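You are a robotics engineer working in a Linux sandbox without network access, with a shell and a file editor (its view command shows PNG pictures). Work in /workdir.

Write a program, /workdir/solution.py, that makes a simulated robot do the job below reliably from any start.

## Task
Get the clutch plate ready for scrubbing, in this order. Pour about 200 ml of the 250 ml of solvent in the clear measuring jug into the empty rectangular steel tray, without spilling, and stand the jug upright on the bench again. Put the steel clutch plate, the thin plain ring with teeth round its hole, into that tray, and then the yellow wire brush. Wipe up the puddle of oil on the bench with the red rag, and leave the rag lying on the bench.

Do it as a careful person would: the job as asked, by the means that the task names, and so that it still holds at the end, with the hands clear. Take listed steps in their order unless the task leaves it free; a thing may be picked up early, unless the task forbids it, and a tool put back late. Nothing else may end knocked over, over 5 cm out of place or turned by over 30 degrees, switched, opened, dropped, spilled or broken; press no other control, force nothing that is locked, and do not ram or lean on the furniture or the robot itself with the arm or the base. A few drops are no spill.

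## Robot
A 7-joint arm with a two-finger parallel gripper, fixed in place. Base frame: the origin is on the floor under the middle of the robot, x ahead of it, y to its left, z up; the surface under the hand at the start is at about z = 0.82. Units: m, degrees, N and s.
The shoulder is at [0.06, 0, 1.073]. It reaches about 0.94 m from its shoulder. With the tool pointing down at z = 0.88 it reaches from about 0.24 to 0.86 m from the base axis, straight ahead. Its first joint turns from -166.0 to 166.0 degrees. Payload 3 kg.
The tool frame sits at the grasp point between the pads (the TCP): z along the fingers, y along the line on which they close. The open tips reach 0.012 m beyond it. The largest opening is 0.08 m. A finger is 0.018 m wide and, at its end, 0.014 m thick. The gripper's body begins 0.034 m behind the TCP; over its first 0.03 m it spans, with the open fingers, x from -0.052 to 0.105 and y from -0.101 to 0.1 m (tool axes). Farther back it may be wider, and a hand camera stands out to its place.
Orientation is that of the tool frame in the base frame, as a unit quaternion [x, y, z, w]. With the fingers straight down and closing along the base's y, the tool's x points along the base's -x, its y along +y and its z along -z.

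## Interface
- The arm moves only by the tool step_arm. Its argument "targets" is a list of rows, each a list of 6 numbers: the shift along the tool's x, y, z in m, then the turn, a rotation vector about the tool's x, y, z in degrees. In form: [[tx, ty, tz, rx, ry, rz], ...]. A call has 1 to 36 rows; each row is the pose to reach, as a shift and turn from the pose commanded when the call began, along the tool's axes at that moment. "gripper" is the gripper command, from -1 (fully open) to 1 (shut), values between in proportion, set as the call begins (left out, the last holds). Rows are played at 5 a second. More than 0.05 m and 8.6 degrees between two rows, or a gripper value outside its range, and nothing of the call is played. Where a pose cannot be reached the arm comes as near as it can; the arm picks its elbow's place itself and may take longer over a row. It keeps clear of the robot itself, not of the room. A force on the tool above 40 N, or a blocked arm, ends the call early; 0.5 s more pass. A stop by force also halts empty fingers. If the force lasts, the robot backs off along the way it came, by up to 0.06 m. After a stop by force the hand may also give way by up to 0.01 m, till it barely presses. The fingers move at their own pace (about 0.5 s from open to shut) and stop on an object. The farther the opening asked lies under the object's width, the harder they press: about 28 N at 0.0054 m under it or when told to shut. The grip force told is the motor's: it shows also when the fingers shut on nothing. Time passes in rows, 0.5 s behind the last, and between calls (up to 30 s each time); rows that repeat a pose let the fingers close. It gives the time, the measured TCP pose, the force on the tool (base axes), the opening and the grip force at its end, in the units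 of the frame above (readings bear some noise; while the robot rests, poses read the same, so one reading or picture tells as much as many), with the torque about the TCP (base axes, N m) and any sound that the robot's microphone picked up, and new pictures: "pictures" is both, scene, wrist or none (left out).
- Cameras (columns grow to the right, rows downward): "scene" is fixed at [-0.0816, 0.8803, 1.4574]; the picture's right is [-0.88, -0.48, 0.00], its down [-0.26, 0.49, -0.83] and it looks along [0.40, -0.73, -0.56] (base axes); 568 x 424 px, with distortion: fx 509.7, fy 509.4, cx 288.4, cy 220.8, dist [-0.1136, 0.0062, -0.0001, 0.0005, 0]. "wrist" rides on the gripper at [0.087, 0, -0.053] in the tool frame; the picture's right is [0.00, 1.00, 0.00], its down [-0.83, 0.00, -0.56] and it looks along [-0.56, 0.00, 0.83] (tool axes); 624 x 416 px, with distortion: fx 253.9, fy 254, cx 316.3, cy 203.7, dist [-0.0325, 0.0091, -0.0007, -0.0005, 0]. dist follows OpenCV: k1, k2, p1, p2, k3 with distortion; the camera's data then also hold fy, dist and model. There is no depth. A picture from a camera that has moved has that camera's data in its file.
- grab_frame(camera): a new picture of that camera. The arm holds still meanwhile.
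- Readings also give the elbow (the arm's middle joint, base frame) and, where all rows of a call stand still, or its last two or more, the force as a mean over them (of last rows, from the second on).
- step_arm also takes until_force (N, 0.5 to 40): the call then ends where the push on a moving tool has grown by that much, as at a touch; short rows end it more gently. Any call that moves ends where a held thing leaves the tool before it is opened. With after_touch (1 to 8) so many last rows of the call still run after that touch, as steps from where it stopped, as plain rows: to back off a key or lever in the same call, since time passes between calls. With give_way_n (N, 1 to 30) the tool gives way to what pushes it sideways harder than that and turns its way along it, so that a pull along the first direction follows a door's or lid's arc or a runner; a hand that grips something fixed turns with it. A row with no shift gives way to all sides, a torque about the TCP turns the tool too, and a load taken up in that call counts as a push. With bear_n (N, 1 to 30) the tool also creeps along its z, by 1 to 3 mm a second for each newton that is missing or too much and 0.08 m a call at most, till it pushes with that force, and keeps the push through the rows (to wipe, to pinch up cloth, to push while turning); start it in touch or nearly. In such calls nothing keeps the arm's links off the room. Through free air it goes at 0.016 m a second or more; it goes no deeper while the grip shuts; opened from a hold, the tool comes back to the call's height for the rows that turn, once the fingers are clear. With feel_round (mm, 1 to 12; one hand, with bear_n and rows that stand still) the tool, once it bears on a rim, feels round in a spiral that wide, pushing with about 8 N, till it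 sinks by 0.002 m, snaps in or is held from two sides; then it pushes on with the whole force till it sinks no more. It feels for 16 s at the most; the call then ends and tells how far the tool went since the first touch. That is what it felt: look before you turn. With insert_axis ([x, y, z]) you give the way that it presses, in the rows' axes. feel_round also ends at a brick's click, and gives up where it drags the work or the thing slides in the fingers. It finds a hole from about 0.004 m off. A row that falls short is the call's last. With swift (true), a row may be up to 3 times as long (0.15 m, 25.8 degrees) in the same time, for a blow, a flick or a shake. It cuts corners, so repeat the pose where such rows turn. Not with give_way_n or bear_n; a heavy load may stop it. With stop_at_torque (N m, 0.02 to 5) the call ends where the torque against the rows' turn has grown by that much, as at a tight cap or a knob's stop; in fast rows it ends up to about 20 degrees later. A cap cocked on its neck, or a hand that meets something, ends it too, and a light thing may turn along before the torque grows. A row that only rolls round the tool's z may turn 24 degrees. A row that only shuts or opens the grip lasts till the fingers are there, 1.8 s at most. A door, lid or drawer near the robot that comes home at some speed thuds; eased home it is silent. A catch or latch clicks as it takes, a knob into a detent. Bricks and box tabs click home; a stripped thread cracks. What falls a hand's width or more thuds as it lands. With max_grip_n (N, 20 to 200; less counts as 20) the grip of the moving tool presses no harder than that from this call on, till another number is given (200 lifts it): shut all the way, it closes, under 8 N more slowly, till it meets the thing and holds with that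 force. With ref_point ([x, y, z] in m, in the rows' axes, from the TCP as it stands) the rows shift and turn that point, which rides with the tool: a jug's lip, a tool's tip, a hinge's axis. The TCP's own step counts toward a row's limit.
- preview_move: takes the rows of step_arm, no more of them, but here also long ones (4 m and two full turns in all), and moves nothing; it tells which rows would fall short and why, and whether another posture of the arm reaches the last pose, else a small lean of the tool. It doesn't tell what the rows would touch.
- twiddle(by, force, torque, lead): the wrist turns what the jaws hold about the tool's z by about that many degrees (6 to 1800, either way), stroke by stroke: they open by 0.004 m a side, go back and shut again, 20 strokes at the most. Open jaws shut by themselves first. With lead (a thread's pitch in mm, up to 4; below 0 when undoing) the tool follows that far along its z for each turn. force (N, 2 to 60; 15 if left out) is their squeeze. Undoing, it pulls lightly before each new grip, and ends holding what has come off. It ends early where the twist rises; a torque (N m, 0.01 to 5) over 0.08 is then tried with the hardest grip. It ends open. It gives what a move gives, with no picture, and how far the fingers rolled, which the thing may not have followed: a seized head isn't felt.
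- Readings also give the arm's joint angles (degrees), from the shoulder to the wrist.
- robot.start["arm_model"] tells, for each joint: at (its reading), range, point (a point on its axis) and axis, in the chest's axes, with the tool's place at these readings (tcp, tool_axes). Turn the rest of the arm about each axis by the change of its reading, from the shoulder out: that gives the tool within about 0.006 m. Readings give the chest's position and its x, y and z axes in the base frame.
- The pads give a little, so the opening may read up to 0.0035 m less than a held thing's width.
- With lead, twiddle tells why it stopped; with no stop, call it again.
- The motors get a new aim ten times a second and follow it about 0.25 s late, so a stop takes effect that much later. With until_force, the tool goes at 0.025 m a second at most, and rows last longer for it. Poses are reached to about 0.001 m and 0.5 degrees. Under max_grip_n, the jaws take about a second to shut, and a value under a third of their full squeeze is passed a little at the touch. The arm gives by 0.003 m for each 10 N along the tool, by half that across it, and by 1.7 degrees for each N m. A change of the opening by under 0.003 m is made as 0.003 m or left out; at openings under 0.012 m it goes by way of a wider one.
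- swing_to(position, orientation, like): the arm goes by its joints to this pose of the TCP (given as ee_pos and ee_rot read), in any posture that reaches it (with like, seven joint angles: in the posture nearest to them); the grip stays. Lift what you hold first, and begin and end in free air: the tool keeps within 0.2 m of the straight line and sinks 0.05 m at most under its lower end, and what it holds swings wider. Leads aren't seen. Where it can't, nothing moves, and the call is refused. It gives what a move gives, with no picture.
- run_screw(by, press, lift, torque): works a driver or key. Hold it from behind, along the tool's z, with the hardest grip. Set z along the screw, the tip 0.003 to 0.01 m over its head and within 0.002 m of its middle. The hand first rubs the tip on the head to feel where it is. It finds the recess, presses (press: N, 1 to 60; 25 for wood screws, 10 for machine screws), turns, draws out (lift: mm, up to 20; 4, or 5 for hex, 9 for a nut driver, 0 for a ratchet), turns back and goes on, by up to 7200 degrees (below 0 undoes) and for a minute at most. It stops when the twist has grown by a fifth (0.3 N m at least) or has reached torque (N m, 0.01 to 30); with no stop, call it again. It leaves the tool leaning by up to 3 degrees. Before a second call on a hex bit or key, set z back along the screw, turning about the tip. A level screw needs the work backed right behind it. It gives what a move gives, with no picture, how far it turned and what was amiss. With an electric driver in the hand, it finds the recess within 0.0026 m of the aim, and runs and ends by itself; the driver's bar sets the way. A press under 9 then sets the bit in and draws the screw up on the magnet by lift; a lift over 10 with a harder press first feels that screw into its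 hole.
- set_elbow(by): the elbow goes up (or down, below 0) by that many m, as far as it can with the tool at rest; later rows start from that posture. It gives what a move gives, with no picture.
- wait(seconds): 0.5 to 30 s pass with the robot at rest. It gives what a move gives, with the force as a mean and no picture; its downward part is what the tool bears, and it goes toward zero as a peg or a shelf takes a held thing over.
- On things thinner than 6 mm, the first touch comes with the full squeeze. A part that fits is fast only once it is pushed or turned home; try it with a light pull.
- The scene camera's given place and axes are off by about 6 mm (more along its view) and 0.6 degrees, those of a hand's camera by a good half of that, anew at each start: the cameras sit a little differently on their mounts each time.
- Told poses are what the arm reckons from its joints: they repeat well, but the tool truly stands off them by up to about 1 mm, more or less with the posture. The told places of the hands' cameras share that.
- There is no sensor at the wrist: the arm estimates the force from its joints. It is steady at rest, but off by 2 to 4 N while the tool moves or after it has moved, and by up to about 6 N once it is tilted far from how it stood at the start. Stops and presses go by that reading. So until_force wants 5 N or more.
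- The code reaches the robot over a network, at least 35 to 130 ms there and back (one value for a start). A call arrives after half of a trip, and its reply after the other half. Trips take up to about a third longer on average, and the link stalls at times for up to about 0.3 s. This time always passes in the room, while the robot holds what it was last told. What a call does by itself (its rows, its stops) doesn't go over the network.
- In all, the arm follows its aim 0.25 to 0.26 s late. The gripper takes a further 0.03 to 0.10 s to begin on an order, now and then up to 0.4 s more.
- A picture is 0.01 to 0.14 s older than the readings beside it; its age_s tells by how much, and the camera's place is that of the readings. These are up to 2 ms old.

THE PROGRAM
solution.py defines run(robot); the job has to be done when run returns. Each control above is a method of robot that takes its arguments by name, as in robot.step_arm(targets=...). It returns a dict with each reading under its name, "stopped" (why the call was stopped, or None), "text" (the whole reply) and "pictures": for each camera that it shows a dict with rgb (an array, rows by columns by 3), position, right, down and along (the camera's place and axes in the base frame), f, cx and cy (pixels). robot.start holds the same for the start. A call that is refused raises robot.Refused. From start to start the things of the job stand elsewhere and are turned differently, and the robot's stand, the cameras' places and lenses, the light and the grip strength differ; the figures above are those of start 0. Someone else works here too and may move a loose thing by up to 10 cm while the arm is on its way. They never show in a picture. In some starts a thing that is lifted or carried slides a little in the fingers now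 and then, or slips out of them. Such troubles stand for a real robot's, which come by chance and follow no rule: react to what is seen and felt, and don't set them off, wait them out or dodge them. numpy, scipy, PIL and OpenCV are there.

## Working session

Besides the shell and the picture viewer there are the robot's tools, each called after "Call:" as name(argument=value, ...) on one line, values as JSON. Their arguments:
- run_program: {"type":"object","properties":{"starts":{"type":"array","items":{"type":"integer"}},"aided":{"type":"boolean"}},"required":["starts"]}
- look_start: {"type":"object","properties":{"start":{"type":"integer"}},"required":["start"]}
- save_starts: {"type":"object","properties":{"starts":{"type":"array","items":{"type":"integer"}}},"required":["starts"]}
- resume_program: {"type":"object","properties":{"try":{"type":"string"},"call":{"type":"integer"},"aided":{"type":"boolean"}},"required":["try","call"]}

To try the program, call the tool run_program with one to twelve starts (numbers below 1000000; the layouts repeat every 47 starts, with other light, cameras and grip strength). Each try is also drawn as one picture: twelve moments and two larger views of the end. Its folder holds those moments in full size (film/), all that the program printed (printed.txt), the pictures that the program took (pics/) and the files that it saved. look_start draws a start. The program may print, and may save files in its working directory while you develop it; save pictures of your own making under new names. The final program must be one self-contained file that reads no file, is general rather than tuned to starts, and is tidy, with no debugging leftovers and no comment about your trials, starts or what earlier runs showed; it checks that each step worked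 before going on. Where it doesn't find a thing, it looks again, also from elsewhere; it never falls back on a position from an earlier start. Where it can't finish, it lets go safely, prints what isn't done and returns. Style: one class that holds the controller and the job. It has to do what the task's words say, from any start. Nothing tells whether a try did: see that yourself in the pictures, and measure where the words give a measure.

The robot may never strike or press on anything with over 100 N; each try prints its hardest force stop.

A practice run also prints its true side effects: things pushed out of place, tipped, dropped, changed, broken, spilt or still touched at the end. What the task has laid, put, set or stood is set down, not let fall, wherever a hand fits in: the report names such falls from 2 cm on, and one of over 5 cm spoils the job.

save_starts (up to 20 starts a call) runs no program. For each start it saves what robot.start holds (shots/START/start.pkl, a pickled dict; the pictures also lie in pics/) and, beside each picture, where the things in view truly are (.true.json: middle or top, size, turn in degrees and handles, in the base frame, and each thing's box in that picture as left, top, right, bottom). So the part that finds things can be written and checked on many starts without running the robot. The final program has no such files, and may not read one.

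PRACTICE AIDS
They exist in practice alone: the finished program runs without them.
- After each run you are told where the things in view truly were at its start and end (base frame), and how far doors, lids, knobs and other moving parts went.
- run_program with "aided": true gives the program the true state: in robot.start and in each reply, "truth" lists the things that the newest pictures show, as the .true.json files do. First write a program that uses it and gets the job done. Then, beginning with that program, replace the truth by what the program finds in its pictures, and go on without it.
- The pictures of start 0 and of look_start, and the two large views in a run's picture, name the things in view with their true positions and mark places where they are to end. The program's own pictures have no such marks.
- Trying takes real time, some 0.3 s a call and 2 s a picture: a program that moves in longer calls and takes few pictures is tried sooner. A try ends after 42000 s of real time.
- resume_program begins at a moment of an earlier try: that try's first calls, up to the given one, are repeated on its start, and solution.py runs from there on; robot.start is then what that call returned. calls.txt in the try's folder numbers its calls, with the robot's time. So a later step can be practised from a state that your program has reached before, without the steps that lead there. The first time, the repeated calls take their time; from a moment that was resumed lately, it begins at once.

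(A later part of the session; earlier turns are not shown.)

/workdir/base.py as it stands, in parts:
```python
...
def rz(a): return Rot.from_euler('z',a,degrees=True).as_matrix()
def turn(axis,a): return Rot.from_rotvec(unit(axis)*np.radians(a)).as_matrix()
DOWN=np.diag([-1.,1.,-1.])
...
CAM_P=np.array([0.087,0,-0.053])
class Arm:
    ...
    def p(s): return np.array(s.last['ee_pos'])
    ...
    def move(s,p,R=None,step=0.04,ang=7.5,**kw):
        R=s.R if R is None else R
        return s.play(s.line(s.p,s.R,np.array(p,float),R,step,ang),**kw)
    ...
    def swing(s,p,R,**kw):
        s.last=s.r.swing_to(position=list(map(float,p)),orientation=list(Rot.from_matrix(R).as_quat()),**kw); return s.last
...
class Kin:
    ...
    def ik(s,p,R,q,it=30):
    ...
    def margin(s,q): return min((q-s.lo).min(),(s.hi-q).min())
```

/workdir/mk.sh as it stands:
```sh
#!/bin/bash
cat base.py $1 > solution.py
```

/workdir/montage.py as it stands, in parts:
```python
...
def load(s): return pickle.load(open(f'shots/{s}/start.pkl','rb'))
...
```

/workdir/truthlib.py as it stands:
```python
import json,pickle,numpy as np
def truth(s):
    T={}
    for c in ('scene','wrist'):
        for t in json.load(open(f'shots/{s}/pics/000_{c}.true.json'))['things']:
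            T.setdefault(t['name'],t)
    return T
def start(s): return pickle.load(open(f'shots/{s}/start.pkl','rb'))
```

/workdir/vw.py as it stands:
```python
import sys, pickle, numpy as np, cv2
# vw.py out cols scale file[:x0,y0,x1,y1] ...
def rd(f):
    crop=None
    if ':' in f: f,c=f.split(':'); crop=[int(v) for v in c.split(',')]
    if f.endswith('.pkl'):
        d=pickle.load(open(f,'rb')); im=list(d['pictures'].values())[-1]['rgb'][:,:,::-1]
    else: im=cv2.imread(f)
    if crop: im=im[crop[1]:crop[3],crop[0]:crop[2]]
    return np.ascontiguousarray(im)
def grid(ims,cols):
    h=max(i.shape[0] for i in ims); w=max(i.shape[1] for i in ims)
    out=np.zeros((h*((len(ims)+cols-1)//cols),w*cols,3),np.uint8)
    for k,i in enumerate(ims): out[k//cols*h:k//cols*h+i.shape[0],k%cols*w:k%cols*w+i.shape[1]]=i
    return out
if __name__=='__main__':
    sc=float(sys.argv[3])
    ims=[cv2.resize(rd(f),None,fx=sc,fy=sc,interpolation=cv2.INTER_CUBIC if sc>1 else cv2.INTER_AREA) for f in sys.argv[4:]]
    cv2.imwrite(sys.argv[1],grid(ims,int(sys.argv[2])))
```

View /workdir/tmp/a.png

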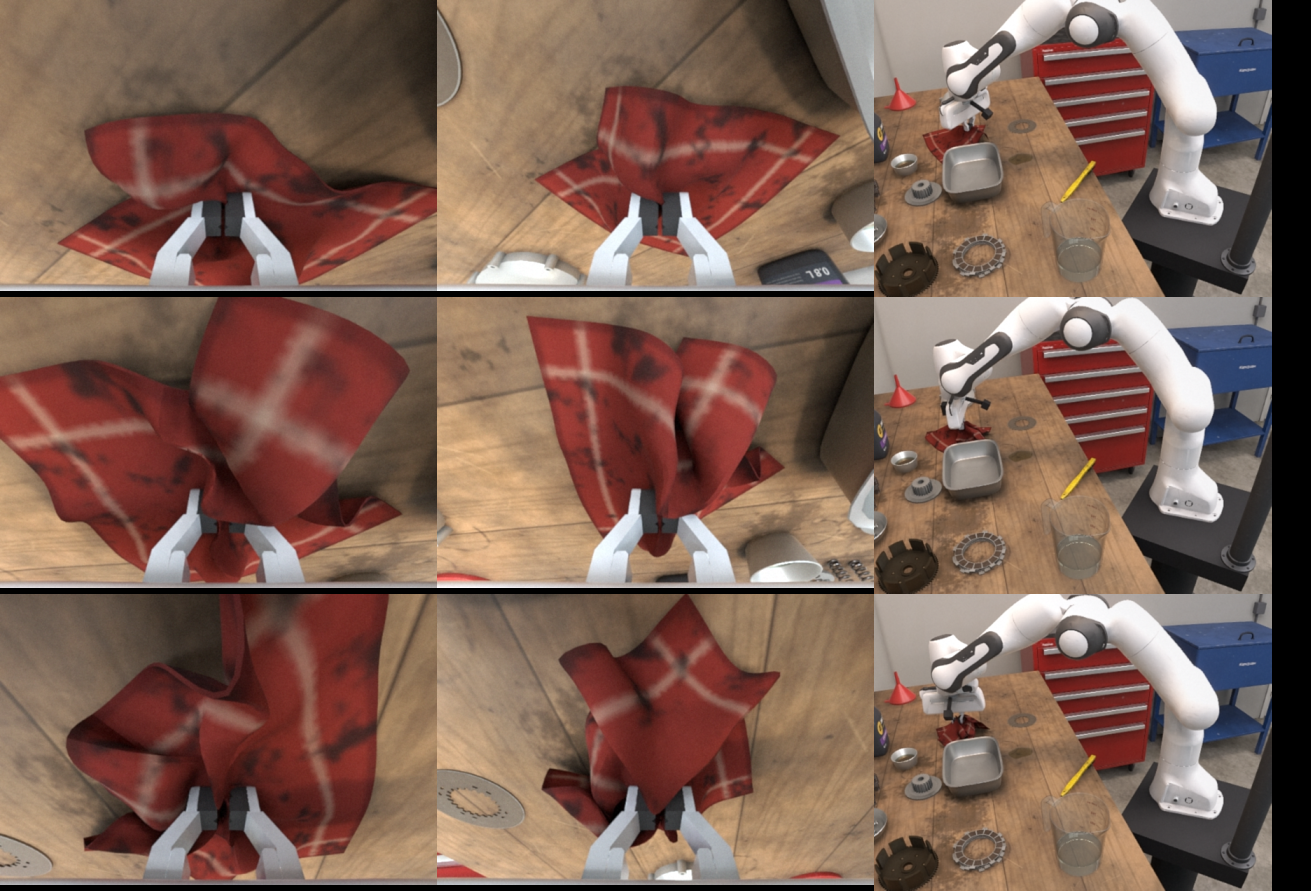

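```bash
cd /workdir; cat >> base.py <<'E'

def view_pose(target,dist,az,el):
    d=np.array([np.cos(np.radians(az))*np.cos(np.radians(el)),np.sin(np.radians(az))*np.cos(np.radians(el)),-np.sin(np.radians(el))])
    R=rz(az)@turn([0,1,0],el-56)@DOWN
    return np.array(target)-dist*d-R@CAM_P,R
def posture(K,p,R):
    az=np.degrees(np.arctan2(p[1],p[0]-0.06)); best=None
    for j7 in (-150,-45,60):
        q,e=K.ik(p,R,np.array([az,10,0,115,0,70,j7]),60)
        m=K.margin(q)-0.1*abs(q[2]) if e<1.5e-3 else -99
        if best is None or m>best[0]: best=(m,q)
    return best
E
cat > e5.py <<'E'
def run(robot):
    a=Arm(robot); K=Kin(robot.start); out={'start':robot.start}
    def go(p,R,name):
        m,q=posture(K,p,R)
        if m<3: print(name,'no posture'); return False
        try: a.swing(p,R,like=list(q))
        except robot.Refused as e: print(name,'refused',e); return False
        print(name,a.last['time_s'],np.round(q),a.last['joint angles'],a.last['stopped'])
        d=robot.grab_frame(camera='wrist'); out[name]=d
        for t in d['truth']: a.T[t['name']]=t
        return True
    def up():
        if a.p[2]<1.1: a.move(np.r_[a.p[:2],1.12])
    for k,az in enumerate((-55,-20,15,50,85)):
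        el=(72,80)[k%2]
        cam=rz(az)@np.array([(0.33,0.40)[k%2],0,1.32])+[0.06,0,0]
        go(*view_pose(cam,0,az,el),f's{k}')
    azof=lambda c:np.degrees(np.arctan2(c[1],c[0]-0.06))
    j=a.T['measuring jug']; c=np.array(j['centre'])+rz(j['yaw'])@[-0.0145,0,0]; az=azof(c)
    go(*view_pose(c,0.3,az,85),'jtop')
    c=np.array(a.T['measuring jug']['centre'])+rz(a.T['measuring jug']['yaw'])@[-0.0145,0,0]
    for k,da in enumerate((-90,90)):
        go(*view_pose(c+[0,0,0.02],0.27,az+da,55),f'j{k}'); up()
    go(*view_pose(c+[0,0,0.0],0.24,az+90,35),f'jlow'); up()
    c=np.array(a.T['wash tray']['centre']); go(*view_pose(c,0.3,azof(c),70),'tray')
    b=a.T['workbench top']; c=np.array(b['top'])+rz(b['yaw'])@[0.09,-0.19,0]; go(*view_pose(c,0.22,azof(c),65),'oil')
    c=np.array(a.T['steel clutch plate']['centre']); go(*view_pose(c,0.2,azof(c),65),'plate'); up()
    c=np.array(a.T['yellow wire brush']['centre']); go(*view_pose(c,0.27,azof(c),80),'brush')
    pickle.dump(out,open('data.pkl','wb'))
E
./mk.sh e5.py
```

```text
(no output)
```

Call:
run_program(starts=[2,5,6], aided=true)

```text
start 2: the program ran to its end; ended at 36 s after 30 calls; force stops 0; side effects: none; picture: runs/009_start2/film.png
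truly, at the start (base frame, m): measuring jug middle [0.477, 0.247, 0.892], turned 156.0 degrees; wash tray middle [0.67, -0.16, 0.847], turned 90.0 degrees; workbench top top [0.708, -0.13, 0.82], turned -90.0 degrees; steel clutch plate middle [0.419, -0.517, 0.821], turned 98.0 degrees; yellow wire brush middle [0.451, -0.081, 0.826], turned 114.0 degrees; red rag middle [0.72, -0.42, 0.823], its own corners [[0.624, -0.554, 0.821], [0.841, -0.52, 0.821], [0.814, -0.286, 0.821], [0.59, -0.317, 0.821]], 99% lying open
truly, at the end (base frame, m): measuring jug middle [0.477, 0.247, 0.892], turned 156.0 degrees; wash tray middle [0.67, -0.16, 0.847], turned 90.0 degrees; workbench top top [0.708, -0.13, 0.82], turned -90.0 degrees; steel clutch plate middle [0.419, -0.517, 0.821], turned 98.0 degrees; yellow wire brush middle [0.451, -0.081, 0.826], turned 114.0 degrees; red rag middle [0.72, -0.42, 0.823], its own corners [[0.624, -0.554, 0.821], [0.841, -0.52, 0.821], [0.814, -0.286, 0.821], [0.59, -0.317, 0.821]], 99% lying open; friction disc middle [0.678, 0.141, 0.828], turned 26.0 degrees; friction disc middle [0.678, 0.143, 0.825], turned 13.0 degrees; friction disc middle [0.678, 0.145, 0.822], turned 0.0 degrees; clutch hub middle [0.818, -0.13, 0.837], turned 0.0 degrees
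truly, parts that move: left workbench drawer slides from 0 (shut) to 545 (open) mm: 0 at the start, 0 to 0 on the way, 0 at the end
s0 1.8 [-55. -17.   0. 109.   0. 104.  -0.] [-57.1, -17.4, 1.8, 109.5, 0.3, 103.9, -0.3] None
s1 3.8 [-19.  -1.  -1.  93.  -0. 112.   0.] [-23.9, -1.3, 3.9, 93.0, 0.0, 112.3, -0.1] None
s2 5.5 [ 14. -17.   0. 109.   0. 104.  -0.] [13.8, -17.2, 1.1, 109.1, 0.1, 104.1, -0.3] None
s3 7.4 [ 51.  -1.  -1.  93.  -0. 112.   0.] [50.0, -1.3, 0.0, 93.1, 0.0, 112.3, 0.1] None
s4 8.9 [ 80. -17.   4. 109.   1. 104.  -1.] [77.9, -17.5, 5.9, 109.4, 1.2, 103.9, -1.8] None
jtop 11.0 [ 32.  13.  -3.  95.   0. 101.  -0.] [34.0, 12.8, -5.4, 94.9, 0.7, 101.5, -0.8] None
j0 14.1 [ 16.  -9.  21. 127.   3.  62.  96.] [18.3, -9.3, 18.4, 127.0, 1.9, 62.0, 96.2] None
j1 20.2 [ 21.  -9.   0. 127.   1.  62. -99.] [24.0, -8.8, -2.7, 127.0, 0.7, 62.1, -98.4] None
jlow 22.3 [  12.   -0.   -0.  128.   23.   61. -120.] [21.2, -0.2, -9.2, 127.7, 23.1, 60.9, -120.1] None
tray 26.9 [-12.  18.  -3.  94.   1.  82.  -1.] [-11.0, 18.4, -4.4, 93.8, 1.5, 82.0, -0.9] None
oil 28.7 [-23.   4.  -2. 130.   0.  55.  -0.] [-16.0, 4.4, -9.8, 130.1, 1.1, 54.4, -0.8] None
plate 31.2 [-52.  26.  -4. 101.   2.  62.  -1.] [-50.2, 26.0, -5.6, 101.4, 2.9, 61.7, -1.7] None
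brush 35.6 [-10.  -5.  -2. 131.  -0.  78.   0.] [-9.3, -4.8, -2.2, 131.3, -0.2, 77.5, 0.4] None

start 5: the program ran to its end; ended at 37 s after 28 calls; force stops 0; side effects: none; picture: runs/009_start5/film.png
truly, at the start (base frame, m): measuring jug middle [0.365, 0.367, 0.892], turned -8.0 degrees; wash tray middle [0.799, 0.29, 0.847], turned 135.0 degrees; workbench top top [0.805, 0.338, 0.82], turned -45.0 degrees; steel clutch plate middle [0.837, 0.018, 0.821], turned -61.0 degrees; yellow wire brush middle [0.572, 0.112, 0.826], turned -175.0 degrees; red rag middle [1.018, 0.142, 0.823], its own corners [[1.045, -0.022, 0.821], [1.175, 0.157, 0.821], [0.99, 0.302, 0.821], [0.854, 0.122, 0.821]], 99% lying open
truly, at the end (base frame, m): measuring jug middle [0.365, 0.367, 0.892], turned -8.0 degrees; wash tray middle [0.799, 0.29, 0.847], turned 135.0 degrees; workbench top top [0.805, 0.338, 0.82], turned -45.0 degrees; steel clutch plate middle [0.837, 0.018, 0.821], turned -61.0 degrees; yellow wire brush middle [0.572, 0.112, 0.826], turned -175.0 degrees; red rag middle [1.018, 0.142, 0.823], its own corners [[1.045, -0.022, 0.821], [1.175, 0.157, 0.821], [0.99, 0.302, 0.821], [0.854, 0.122, 0.821]], 99% lying open; friction disc middle [0.592, 0.508, 0.828], turned 71.0 degrees; friction disc middle [0.591, 0.51, 0.825], turned 58.0 degrees; friction disc middle [0.589, 0.511, 0.822], turned 45.0 degrees
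s0 4.2 [-55. -17.   0. 109.   0. 104.  -0.] [-56.9, -17.4, 1.6, 109.4, 0.4, 104.0, -0.3] None
s1 6.4 [-19.  -1.  -1.  93.  -0. 112.   0.] [-23.6, -1.4, 3.6, 93.2, 0.1, 112.0, 0.2] None
s2 8.3 [ 14. -17.   0. 109.   0. 104.  -0.] [14.2, -17.3, 0.8, 109.4, 0.2, 103.9, -0.1] None
s3 10.4 [ 51.  -1.  -1.  93.  -0. 112.   0.] [47.6, -1.4, 2.5, 93.2, -0.2, 112.1, 0.1] None
s4 12.2 [ 81. -17.   4. 109.   1. 104.  -1.] [77.7, -17.3, 6.1, 109.2, 1.3, 104.1, -1.4] None
jtop 14.0 [ 54.   8.  -2. 101.   0. 100.  -0.] [52.7, 8.3, -1.1, 100.8, 0.2, 99.7, -0.2] None
j0 17.1 [ 28. -15.  31. 131.   8.  62.  92.] [28.7, -14.9, 29.7, 131.3, 7.0, 61.8, 92.5] None
j1 23.2 [ 43. -13.  -0. 131.   1.  62. -99.] [41.3, -12.8, 1.9, 131.2, 1.5, 61.9, -99.2] None
jlow 25.5 [  35.   -4.   -2.  132.   23.   61. -121.] [39.5, -3.6, -5.7, 131.8, 22.7, 60.7, -120.9] None
tray no posture
oil 30.3 [15. 34. -4. 86.  3. 69. -1.] [17.0, 34.1, -6.6, 85.6, 3.8, 69.6, -2.2] None
plate 32.9 [ 2. 67. -1. 31.  1. 92. -0.] [2.2, 67.4, -2.6, 29.5, 2.3, 92.1, -0.4] None
brush 36.9 [ 15.  16.  -3. 104.   1.  84.  -1.] [12.7, 15.8, -0.3, 104.4, 0.0, 83.7, 0.2] None

start 6: the program ran to its end; ended at 30 s after 28 calls; force stops 0; side effects: none; picture: runs/009_start6/film.png
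truly, at the start (base frame, m): measuring jug middle [0.39, 0.198, 0.892], turned 145.0 degrees; wash tray middle [0.573, -0.167, 0.847], turned -3.0 degrees; workbench top top [0.658, -0.23, 0.82], turned -90.0 degrees; steel clutch plate middle [0.427, -0.487, 0.821], turned 36.0 degrees; yellow wire brush middle [0.293, -0.199, 0.826], turned -94.0 degrees; red rag middle [0.67, -0.52, 0.823], its own corners [[0.574, -0.654, 0.821], [0.791, -0.62, 0.821], [0.764, -0.386, 0.821], [0.54, -0.417, 0.821]], 99% lying open
truly, at the end (base frame, m): measuring jug middle [0.39, 0.198, 0.892], turned 145.0 degrees; wash tray middle [0.573, -0.167, 0.847], turned -3.0 degrees; workbench top top [0.658, -0.23, 0.82], turned -90.0 degrees; steel clutch plate middle [0.427, -0.487, 0.821], turned 36.0 degrees; yellow wire brush middle [0.293, -0.199, 0.826], turned -94.0 degrees; red rag middle [0.67, -0.52, 0.823], its own corners [[0.574, -0.654, 0.821], [0.791, -0.62, 0.821], [0.764, -0.386, 0.821], [0.54, -0.417, 0.821]], 99% lying open; friction disc middle [0.628, 0.041, 0.828], turned 26.0 degrees; friction disc middle [0.628, 0.043, 0.825], turned 13.0 degrees
s0 2.1 [-55. -17.   0. 109.   0. 104.  -0.] [-57.0, -17.3, 1.7, 109.4, 0.2, 104.0, -0.2] None
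s1 4.8 [-19.  -1.  -1.  93.  -0. 112.   0.] [-21.0, -1.4, 0.9, 93.2, -0.1, 112.1, -0.1] None
s2 6.5 [ 14. -17.   0. 109.   0. 104.  -0.] [13.8, -17.4, 1.1, 109.3, 0.0, 104.1, -0.3] None
s3 8.6 [ 51.  -1.  -1.  93.  -0. 112.   0.] [50.0, -1.4, 0.0, 93.3, 0.0, 112.2, -0.1] None
s4 11.0 [ 80. -17.   4. 109.   1. 104.  -1.] [77.7, -17.4, 6.1, 109.3, 1.3, 104.0, -1.6] None
jtop 13.1 [ 31.  -5.  -1. 118.  -0.  97.   0.] [33.6, -5.4, -4.4, 117.7, -0.4, 96.8, 0.3] None
j0 refused it found no way there; nothing moved
j1 16.4 [  17.  -27.    1.  144.    2.   63. -101.] [18.0, -27.0, 0.9, 144.3, 1.4, 62.9, -100.9] None
jlow 18.6 [  11.  -16.   -3.  145.   21.   61. -123.] [12.0, -16.1, -4.3, 145.2, 21.2, 60.6, -123.3] None
tray 23.3 [-16.   2.  -2. 116.   0.  76.  -0.] [-9.9, 2.4, -8.2, 115.6, 0.2, 76.2, -0.2] None
oil 24.7 [-36.   6.  -2. 128.   0.  55.  -0.] [-33.0, 5.9, -5.3, 128.0, 1.0, 55.2, -1.0] None
plate 26.1 [-49.  23.  -4. 106.   2.  60.  -1.] [-48.0, 23.0, -5.4, 106.0, 2.3, 60.3, -1.5] None
brush 30.1 [-40. -21.  -0. 148.  -0.  77.   0.] [-38.6, -21.0, -1.8, 147.9, -0.5, 76.9, 0.5] None
```

```bash
cd /workdir; cat > dv.py <<'E'
import sys,pickle,cv2,numpy as np,glob
from vw import grid
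def data(s): return pickle.load(open(sorted(glob.glob(f'runs/*_start{s}/data.pkl'))[-1],'rb'))
if __name__=='__main__':
    ims=[]; sc=float(sys.argv[3])
    for a in sys.argv[4:]:
        s,n=a.split(':'); d=data(s)
        im=d[n]['pictures']['wrist']['rgb'][:,:,::-1] if n in d else np.zeros((416,624,3),np.uint8)
        ims.append(cv2.resize(im,None,fx=sc,fy=sc,interpolation=cv2.INTER_AREA))
    cv2.imwrite(sys.argv[1],grid(ims,int(sys.argv[2])))
E
python3 dv.py tmp/a.png 3 0.75 6:s0 6:s1 6:s2 5:s2 5:s3 5:s4 2:jtop 2:j0 2:jlow 5:jtop 5:j0 5:jlow
```

```text
(no output)
```

View /workdir/tmp/a.png

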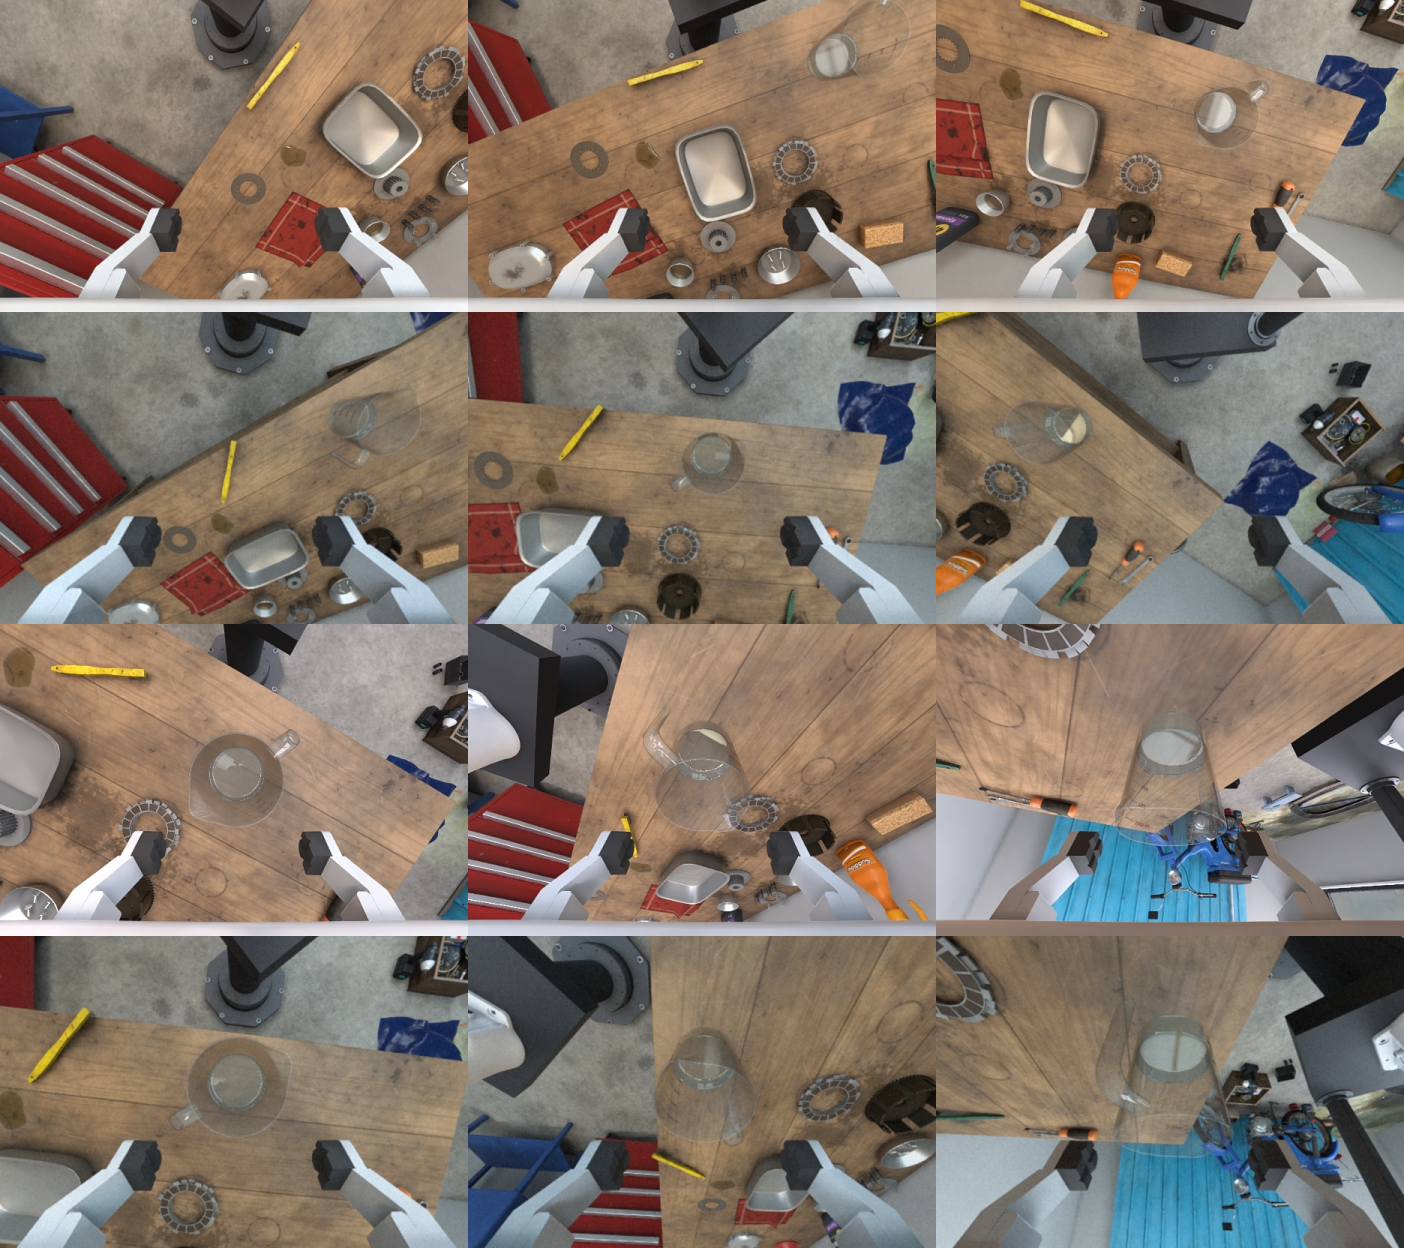

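```bash
cd /workdir; sed -i "s/        print(name,a.last\['time_s'\].*/        if a.last['stopped']: print(name,a.last['stopped'])/; s/el=(72,80)\[k%2\]/el=(72,66)[k%2]/; s/np.array(\[(0.33,0.40)\[k%2\],0,1.32\])/np.array([(0.33,0.42)[k%2],0,(1.32,1.27)[k%2]])/; s/(-55,-20,15,50,85)/(-50,-20,10,40,70)/" e5.py; ./mk.sh e5.py; python3 - <<'E'
from truthlib import *
print({(truth(s)['workbench top']['top'][2],round(start(s)['chest position'][2],3)) for s in range(60)})
print({tuple(start(s)['pictures']['wrist']['dist']) for s in range(60)})
E
```

```text
{(0.82, 1.073)}
{(np.float64(-0.0325), np.float64(0.0091), np.float64(-0.0007), np.float64(-0.0005), np.float64(0.0))}
```

Call:
run_program(starts=[0,47,3,4,11,17,18,21,30,33,46,42], aided=true)

```text
start 0: the program ran to its end; ended at 39 s after 30 calls; force stops 0; side effects: none; picture: runs/010_start0/film.png
truly, at the start (base frame, m): measuring jug middle [0.179, 0.419, 0.892], turned -11.0 degrees; wash tray middle [0.587, 0.29, 0.847], turned 135.0 degrees; workbench top top [0.593, 0.338, 0.82], turned -45.0 degrees; steel clutch plate middle [0.653, -0.045, 0.821], turned -7.0 degrees; yellow wire brush middle [0.303, 0.163, 0.826], turned -91.0 degrees; red rag middle [0.806, 0.142, 0.823], its own corners [[0.833, -0.022, 0.821], [0.963, 0.157, 0.821], [0.778, 0.302, 0.821], [0.642, 0.122, 0.821]], 99% lying open; friction disc middle [0.38, 0.508, 0.828], turned 71.0 degrees; friction disc middle [0.378, 0.51, 0.825], turned 58.0 degrees; friction disc middle [0.377, 0.511, 0.822], turned 45.0 degrees
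truly, at the end (base frame, m): measuring jug middle [0.179, 0.419, 0.892], turned -11.0 degrees; wash tray middle [0.587, 0.29, 0.847], turned 135.0 degrees; workbench top top [0.593, 0.338, 0.82], turned -45.0 degrees; steel clutch plate middle [0.653, -0.045, 0.821], turned -7.0 degrees; yellow wire brush middle [0.303, 0.163, 0.826], turned -91.0 degrees; red rag middle [0.806, 0.142, 0.823], its own corners [[0.833, -0.022, 0.821], [0.963, 0.157, 0.821], [0.778, 0.302, 0.821], [0.642, 0.122, 0.821]], 99% lying open; friction disc middle [0.38, 0.508, 0.828], turned 71.0 degrees; friction disc middle [0.378, 0.51, 0.825], turned 58.0 degrees; friction disc middle [0.377, 0.511, 0.822], turned 45.0 degrees

start 47: the program ran to its end; ended at 37 s after 30 calls; force stops 0; side effects: none; picture: runs/010_start47/film.png
truly, at the start (base frame, m): measuring jug middle [0.179, 0.419, 0.892], turned -11.0 degrees; wash tray middle [0.587, 0.29, 0.847], turned 135.0 degrees; workbench top top [0.593, 0.338, 0.82], turned -45.0 degrees; steel clutch plate middle [0.653, -0.045, 0.821], turned -7.0 degrees; yellow wire brush middle [0.303, 0.163, 0.826], turned -91.0 degrees; red rag middle [0.806, 0.142, 0.823], its own corners [[0.833, -0.021, 0.821], [0.962, 0.157, 0.821], [0.778, 0.302, 0.821], [0.642, 0.122, 0.821]], 99% lying open; friction disc middle [0.38, 0.508, 0.828], turned 71.0 degrees; friction disc middle [0.378, 0.51, 0.825], turned 58.0 degrees; friction disc middle [0.377, 0.511, 0.822], turned 45.0 degrees
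truly, at the end (base frame, m): measuring jug middle [0.179, 0.419, 0.892], turned -11.0 degrees; wash tray middle [0.587, 0.29, 0.847], turned 135.0 degrees; workbench top top [0.593, 0.338, 0.82], turned -45.0 degrees; steel clutch plate middle [0.653, -0.045, 0.821], turned -7.0 degrees; yellow wire brush middle [0.303, 0.163, 0.826], turned -91.0 degrees; red rag middle [0.806, 0.142, 0.823], its own corners [[0.833, -0.021, 0.821], [0.962, 0.157, 0.821], [0.778, 0.302, 0.821], [0.642, 0.122, 0.821]], 99% lying open; friction disc middle [0.38, 0.508, 0.828], turned 71.0 degrees; friction disc middle [0.378, 0.51, 0.825], turned 58.0 degrees; friction disc middle [0.377, 0.511, 0.822], turned 45.0 degrees

start 3: the program ran to its end; ended at 38 s after 30 calls; force stops 0; side effects: none; picture: runs/010_start3/film.png
truly, at the start (base frame, m): measuring jug middle [0.159, 0.374, 0.892], turned -4.0 degrees; wash tray middle [0.587, 0.29, 0.847], turned 135.0 degrees; workbench top top [0.593, 0.338, 0.82], turned -45.0 degrees; steel clutch plate middle [0.737, -0.115, 0.821], turned 2.0 degrees; yellow wire brush middle [0.376, 0.141, 0.826], turned 59.0 degrees; red rag middle [0.806, 0.142, 0.823], its own corners [[0.833, -0.022, 0.821], [0.963, 0.157, 0.821], [0.778, 0.302, 0.821], [0.642, 0.122, 0.821]], 99% lying open
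truly, at the end (base frame, m): measuring jug middle [0.159, 0.374, 0.892], turned -4.0 degrees; wash tray middle [0.587, 0.29, 0.847], turned 135.0 degrees; workbench top top [0.593, 0.338, 0.82], turned -45.0 degrees; steel clutch plate middle [0.737, -0.115, 0.821], turned 2.0 degrees; yellow wire brush middle [0.376, 0.141, 0.826], turned 59.0 degrees; red rag middle [0.806, 0.142, 0.823], its own corners [[0.833, -0.022, 0.821], [0.963, 0.157, 0.821], [0.778, 0.302, 0.821], [0.642, 0.122, 0.821]], 99% lying open; friction disc middle [0.38, 0.508, 0.828], turned 71.0 degrees; friction disc middle [0.378, 0.51, 0.825], turned 58.0 degrees; friction disc middle [0.377, 0.511, 0.822], turned 45.0 degrees; clutch hub middle [0.67, 0.416, 0.837], turned 45.0 degrees

start 4: the program ran to its end; ended at 39 s after 30 calls; force stops 0; side effects: none; picture: runs/010_start4/film.png
truly, at the start (base frame, m): measuring jug middle [0.078, 0.507, 0.892], turned 145.0 degrees; wash tray middle [0.516, 0.431, 0.847], turned 135.0 degrees; workbench top top [0.522, 0.479, 0.82], turned -45.0 degrees; steel clutch plate middle [0.629, 0.043, 0.821], turned -178.0 degrees; yellow wire brush middle [0.29, 0.332, 0.826], turned 132.0 degrees; red rag middle [0.735, 0.283, 0.823], its own corners [[0.762, 0.12, 0.821], [0.892, 0.298, 0.821], [0.707, 0.444, 0.821], [0.571, 0.264, 0.821]], 99% lying open; friction disc middle [0.309, 0.65, 0.828], turned 71.0 degrees; friction disc middle [0.308, 0.651, 0.825], turned 58.0 degrees; friction disc middle [0.306, 0.653, 0.822], turned 45.0 degrees
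truly, at the end (base frame, m): measuring jug middle [0.078, 0.507, 0.892], turned 145.0 degrees; wash tray middle [0.516, 0.431, 0.847], turned 135.0 degrees; workbench top top [0.522, 0.479, 0.82], turned -45.0 degrees; steel clutch plate middle [0.629, 0.043, 0.821], turned -178.0 degrees; yellow wire brush middle [0.29, 0.332, 0.826], turned 132.0 degrees; red rag middle [0.735, 0.283, 0.823], its own corners [[0.762, 0.12, 0.821], [0.892, 0.298, 0.821], [0.707, 0.444, 0.821], [0.571, 0.264, 0.821]], 99% lying open; friction disc middle [0.309, 0.65, 0.828], turned 71.0 degrees; friction disc middle [0.308, 0.651, 0.825], turned 58.0 degrees; friction disc middle [0.306, 0.653, 0.822], turned 45.0 degrees; clutch hub middle [0.6, 0.557, 0.837], turned 45.0 degrees

start 11: the program ran to its end; ended at 33 s after 28 calls; force stops 0; side effects: none; picture: runs/010_start11/film.png
truly, at the start (base frame, m): measuring jug middle [0.352, 0.117, 0.892], turned 101.0 degrees; wash tray middle [0.62, -0.26, 0.847], turned 90.0 degrees; workbench top top [0.658, -0.23, 0.82], turned -90.0 degrees; steel clutch plate middle [0.375, -0.659, 0.821], turned 175.0 degrees; yellow wire brush middle [0.382, -0.132, 0.826], turned -75.0 degrees; red rag middle [0.67, -0.52, 0.823], its own corners [[0.574, -0.654, 0.821], [0.791, -0.62, 0.821], [0.764, -0.386, 0.821], [0.54, -0.417, 0.821]], 99% lying open
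truly, at the end (base frame, m): measuring jug middle [0.352, 0.117, 0.892], turned 101.0 degrees; wash tray middle [0.62, -0.26, 0.847], turned 90.0 degrees; workbench top top [0.658, -0.23, 0.82], turned -90.0 degrees; steel clutch plate middle [0.375, -0.659, 0.821], turned 175.0 degrees; yellow wire brush middle [0.382, -0.132, 0.826], turned -75.0 degrees; red rag middle [0.67, -0.52, 0.823], its own corners [[0.574, -0.654, 0.821], [0.791, -0.62, 0.821], [0.764, -0.386, 0.821], [0.54, -0.417, 0.821]], 99% lying open; friction disc middle [0.628, 0.041, 0.828], turned 26.0 degrees; friction disc middle [0.628, 0.043, 0.825], turned 13.0 degrees; friction disc middle [0.628, 0.045, 0.822], turned 0.0 degrees; clutch hub middle [0.768, -0.23, 0.837], turned 0.0 degrees
j0 refused it found no way there; nothing moved

start 17: the program ran to its end; ended at 39 s after 30 calls; force stops 0; side effects: none; picture: runs/010_start17/film.png
truly, at the start (base frame, m): measuring jug middle [0.171, 0.449, 0.892], turned 131.0 degrees; wash tray middle [0.622, 0.325, 0.847], turned 135.0 degrees; workbench top top [0.628, 0.373, 0.82], turned -45.0 degrees; steel clutch plate middle [0.763, -0.087, 0.821], turned -18.0 degrees; yellow wire brush middle [0.511, 0.452, 0.826], turned -129.0 degrees; red rag middle [0.842, 0.177, 0.823], its own corners [[0.868, 0.014, 0.821], [0.998, 0.192, 0.821], [0.813, 0.338, 0.821], [0.677, 0.157, 0.821]], 99% lying open; friction disc middle [0.415, 0.544, 0.828], turned 71.0 degrees; friction disc middle [0.414, 0.545, 0.825], turned 58.0 degrees; friction disc middle [0.412, 0.547, 0.822], turned 45.0 degrees
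truly, at the end (base frame, m): measuring jug middle [0.171, 0.449, 0.892], turned 131.0 degrees; wash tray middle [0.622, 0.325, 0.847], turned 135.0 degrees; workbench top top [0.628, 0.373, 0.82], turned -45.0 degrees; steel clutch plate middle [0.763, -0.087, 0.821], turned -18.0 degrees; yellow wire brush middle [0.511, 0.452, 0.826], turned -129.0 degrees; red rag middle [0.842, 0.177, 0.823], its own corners [[0.868, 0.014, 0.821], [0.998, 0.192, 0.821], [0.813, 0.338, 0.821], [0.677, 0.157, 0.821]], 99% lying open; friction disc middle [0.415, 0.544, 0.828], turned 71.0 degrees; friction disc middle [0.414, 0.545, 0.825], turned 58.0 degrees; friction disc middle [0.412, 0.547, 0.822], turned 45.0 degrees; clutch hub middle [0.706, 0.451, 0.837], turned 45.0 degrees; clutch basket middle [0.518, 0.667, 0.84], turned 45.0 degrees; clutch bolt middle [0.703, 0.624, 0.828], turned 53.0 degrees; clutch bolt middle [0.681, 0.646, 0.828], turned 33.0 degrees; bolt dish middle [0.706, 0.649, 0.834], turned 45.0 degrees; clutch spring middle [0.777, 0.571, 0.835], turned 45.0 degrees; clutch spring middle [0.806, 0.553, 0.835], turned 45.0 degrees

start 18: the program ran to its end; ended at 39 s after 30 calls; force stops 0; side effects: none; picture: runs/010_start18/film.png
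truly, at the start (base frame, m): measuring jug middle [0.308, 0.47, 0.892], turned 135.0 degrees; wash tray middle [0.587, 0.36, 0.847], turned 135.0 degrees; workbench top top [0.593, 0.409, 0.82], turned -45.0 degrees; steel clutch plate middle [0.397, 0.117, 0.821], turned -40.0 degrees; yellow wire brush middle [0.271, 0.302, 0.826], turned -69.0 degrees; red rag middle [0.806, 0.212, 0.823], its own corners [[0.833, 0.049, 0.821], [0.963, 0.227, 0.821], [0.778, 0.373, 0.821], [0.642, 0.193, 0.821]], 99% lying open; friction disc middle [0.38, 0.579, 0.828], turned 71.0 degrees; friction disc middle [0.378, 0.58, 0.825], turned 58.0 degrees; friction disc middle [0.377, 0.582, 0.822], turned 45.0 degrees; clutch basket middle [0.483, 0.702, 0.84], turned 45.0 degrees
truly, at the end (base frame, m): measuring jug middle [0.308, 0.47, 0.892], turned 135.0 degrees; wash tray middle [0.587, 0.36, 0.847], turned 135.0 degrees; workbench top top [0.593, 0.409, 0.82], turned -45.0 degrees; steel clutch plate middle [0.397, 0.117, 0.821], turned -40.0 degrees; yellow wire brush middle [0.271, 0.302, 0.826], turned -69.0 degrees; red rag middle [0.806, 0.212, 0.823], its own corners [[0.833, 0.049, 0.821], [0.963, 0.227, 0.821], [0.778, 0.373, 0.821], [0.642, 0.193, 0.821]], 99% lying open; friction disc middle [0.38, 0.579, 0.828], turned 71.0 degrees; friction disc middle [0.378, 0.58, 0.825], turned 58.0 degrees; friction disc middle [0.377, 0.582, 0.822], turned 45.0 degrees

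start 21: the program ran to its end; ended at 38 s after 30 calls; force stops 0; side effects: none; picture: runs/010_start21/film.png
truly, at the start (base frame, m): measuring jug middle [0.211, 0.39, 0.892], turned -121.0 degrees; wash tray middle [0.513, 0.355, 0.847], turned 35.0 degrees; workbench top top [0.628, 0.373, 0.82], turned -45.0 degrees; steel clutch plate middle [0.671, -0.015, 0.821], turned -60.0 degrees; yellow wire brush middle [0.365, 0.267, 0.826], turned 129.0 degrees; red rag middle [0.842, 0.177, 0.823], its own corners [[0.868, 0.014, 0.821], [0.998, 0.192, 0.821], [0.813, 0.338, 0.821], [0.677, 0.157, 0.821]], 99% lying open; friction disc middle [0.415, 0.544, 0.828], turned 71.0 degrees; friction disc middle [0.414, 0.545, 0.825], turned 58.0 degrees; friction disc middle [0.412, 0.547, 0.822], turned 45.0 degrees
truly, at the end (base frame, m): measuring jug middle [0.211, 0.39, 0.892], turned -121.0 degrees; wash tray middle [0.513, 0.355, 0.847], turned 35.0 degrees; workbench top top [0.628, 0.373, 0.82], turned -45.0 degrees; steel clutch plate middle [0.671, -0.015, 0.821], turned -60.0 degrees; yellow wire brush middle [0.365, 0.267, 0.826], turned 129.0 degrees; red rag middle [0.842, 0.177, 0.823], its own corners [[0.868, 0.014, 0.821], [0.998, 0.192, 0.821], [0.813, 0.338, 0.821], [0.677, 0.157, 0.821]], 99% lying open; friction disc middle [0.415, 0.544, 0.828], turned 71.0 degrees; friction disc middle [0.414, 0.545, 0.825], turned 58.0 degrees; friction disc middle [0.412, 0.547, 0.822], turned 45.0 degrees; clutch hub middle [0.706, 0.451, 0.837], turned 45.0 degrees

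start 30: the program ran to its end; ended at 31 s after 28 calls; force stops 0; side effects: none; picture: runs/010_start30/film.png
truly, at the start (base frame, m): measuring jug middle [0.26, 0.208, 0.892], turned 155.0 degrees; wash tray middle [0.587, 0.29, 0.847], turned 135.0 degrees; workbench top top [0.593, 0.338, 0.82], turned -45.0 degrees; steel clutch plate middle [0.437, 0.018, 0.821], turned -69.0 degrees; yellow wire brush middle [0.345, 0.31, 0.826], turned 128.0 degrees; red rag middle [0.806, 0.142, 0.823], its own corners [[0.833, -0.022, 0.821], [0.963, 0.157, 0.821], [0.778, 0.302, 0.821], [0.642, 0.122, 0.821]], 99% lying open; friction disc middle [0.38, 0.508, 0.828], turned 71.0 degrees; friction disc middle [0.378, 0.51, 0.825], turned 58.0 degrees; friction disc middle [0.377, 0.511, 0.822], turned 45.0 degrees; clutch hub middle [0.67, 0.416, 0.837], turned 45.0 degrees
truly, at the end (base frame, m): measuring jug middle [0.26, 0.208, 0.892], turned 155.0 degrees; wash tray middle [0.587, 0.29, 0.847], turned 135.0 degrees; workbench top top [0.593, 0.338, 0.82], turned -45.0 degrees; steel clutch plate middle [0.437, 0.018, 0.821], turned -69.0 degrees; yellow wire brush middle [0.345, 0.31, 0.826], turned 128.0 degrees; red rag middle [0.806, 0.142, 0.823], its own corners [[0.833, -0.022, 0.821], [0.963, 0.157, 0.821], [0.778, 0.302, 0.821], [0.642, 0.122, 0.821]], 99% lying open; friction disc middle [0.38, 0.508, 0.828], turned 71.0 degrees; friction disc middle [0.378, 0.51, 0.825], turned 58.0 degrees; friction disc middle [0.377, 0.511, 0.822], turned 45.0 degrees; clutch hub middle [0.67, 0.416, 0.837], turned 45.0 degrees; clutch basket middle [0.483, 0.631, 0.84], turned 45.0 degrees; clutch bolt middle [0.646, 0.611,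 0.828], turned 33.0 degrees; clutch bolt middle [0.667, 0.589, 0.828], turned 53.0 degrees
j0 refused it found no way there; nothing moved

start 33: the program ran to its end; ended at 37 s after 30 calls; force stops 0; side effects: none; picture: runs/010_start33/film.png
truly, at the start (base frame, m): measuring jug middle [0.218, 0.288, 0.892], turned 140.0 degrees; wash tray middle [0.552, 0.325, 0.847], turned 135.0 degrees; workbench top top [0.557, 0.373, 0.82], turned -45.0 degrees; steel clutch plate middle [0.71, -0.107, 0.821], turned -68.0 degrees; yellow wire brush middle [0.467, 0.066, 0.826], turned 120.0 degrees; red rag middle [0.771, 0.177, 0.823], its own corners [[0.798, 0.014, 0.821], [0.927, 0.192, 0.821], [0.743, 0.338, 0.821], [0.606, 0.158, 0.821]], 99% lying open
truly, at the end (base frame, m): measuring jug middle [0.218, 0.288, 0.892], turned 140.0 degrees; wash tray middle [0.552, 0.325, 0.847], turned 135.0 degrees; workbench top top [0.557, 0.373, 0.82], turned -45.0 degrees; steel clutch plate middle [0.71, -0.107, 0.821], turned -68.0 degrees; yellow wire brush middle [0.467, 0.066, 0.826], turned 120.0 degrees; red rag middle [0.771, 0.177, 0.823], its own corners [[0.798, 0.014, 0.821], [0.927, 0.192, 0.821], [0.743, 0.338, 0.821], [0.606, 0.158, 0.821]], 99% lying open; clutch hub middle [0.635, 0.451, 0.837], turned 45.0 degrees

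start 46: the program ran to its end; ended at 38 s after 28 calls; force stops 0; side effects: none; picture: runs/010_start46/film.png
truly, at the start (base frame, m): measuring jug middle [0.351, 0.57, 0.892], turned -133.0 degrees; wash tray middle [0.728, 0.29, 0.847], turned 135.0 degrees; workbench top top [0.734, 0.338, 0.82], turned -45.0 degrees; steel clutch plate middle [0.817, -0.016, 0.821], turned 177.0 degrees; yellow wire brush middle [0.374, 0.253, 0.826], turned -12.0 degrees; red rag middle [0.948, 0.142, 0.823], its own corners [[0.975, -0.021, 0.821], [1.104, 0.157, 0.821], [0.919, 0.302, 0.821], [0.783, 0.122, 0.821]], 99% lying open
truly, at the end (base frame, m): measuring jug middle [0.351, 0.57, 0.892], turned -133.0 degrees; wash tray middle [0.728, 0.29, 0.847], turned 135.0 degrees; workbench top top [0.734, 0.338, 0.82], turned -45.0 degrees; steel clutch plate middle [0.817, -0.016, 0.821], turned 177.0 degrees; yellow wire brush middle [0.374, 0.253, 0.826], turned -12.0 degrees; red rag middle [0.948, 0.142, 0.823], its own corners [[0.975, -0.021, 0.821], [1.104, 0.157, 0.821], [0.919, 0.302, 0.821], [0.783, 0.122, 0.821]], 99% lying open; friction disc middle [0.521, 0.508, 0.828], turned 71.0 degrees; friction disc middle [0.52, 0.51, 0.825], turned 58.0 degrees; friction disc middle [0.518, 0.511, 0.822], turned 45.0 degrees
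truly, parts that move: degreaser spray trigger turns from 0 (shut) to 20 (open) degrees: -0 at the start, -0 to -0 on the way, -0 at the end
jtop no posture

start 42: the program ran to its end; ended at 36 s after 30 calls; force stops 0; side effects: none; picture: runs/010_start42/film.png
truly, at the start (base frame, m): measuring jug middle [0.485, 0.322, 0.892], turned -16.0 degrees; wash tray middle [0.62, -0.16, 0.847], turned 90.0 degrees; workbench top top [0.658, -0.13, 0.82], turned -90.0 degrees; steel clutch plate middle [0.354, -0.415, 0.821], turned -10.0 degrees; yellow wire brush middle [0.386, -0.071, 0.826], turned 49.0 degrees; red rag middle [0.67, -0.42, 0.823], its own corners [[0.574, -0.554, 0.821], [0.791, -0.52, 0.821], [0.764, -0.286, 0.821], [0.54, -0.317, 0.821]], 99% lying open
truly, at the end (base frame, m): measuring jug middle [0.485, 0.322, 0.892], turned -16.0 degrees; wash tray middle [0.62, -0.16, 0.847], turned 90.0 degrees; workbench top top [0.658, -0.13, 0.82], turned -90.0 degrees; steel clutch plate middle [0.354, -0.415, 0.821], turned -10.0 degrees; yellow wire brush middle [0.386, -0.071, 0.826], turned 49.0 degrees; red rag middle [0.67, -0.42, 0.823], its own corners [[0.574, -0.554, 0.821], [0.791, -0.52, 0.821], [0.764, -0.286, 0.821], [0.54, -0.317, 0.821]], 99% lying open; friction disc middle [0.628, 0.141, 0.828], turned 26.0 degrees; friction disc middle [0.628, 0.143, 0.825], turned 13.0 degrees; friction disc middle [0.628, 0.145, 0.822], turned 0.0 degrees; clutch hub middle [0.768, -0.13, 0.837], turned 0.0 degrees
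truly, parts that move: degreaser spray trigger turns from 0 (shut) to 20 (open) degrees: -0 at the start, -0 to -0 on the way, -0 at the end
```

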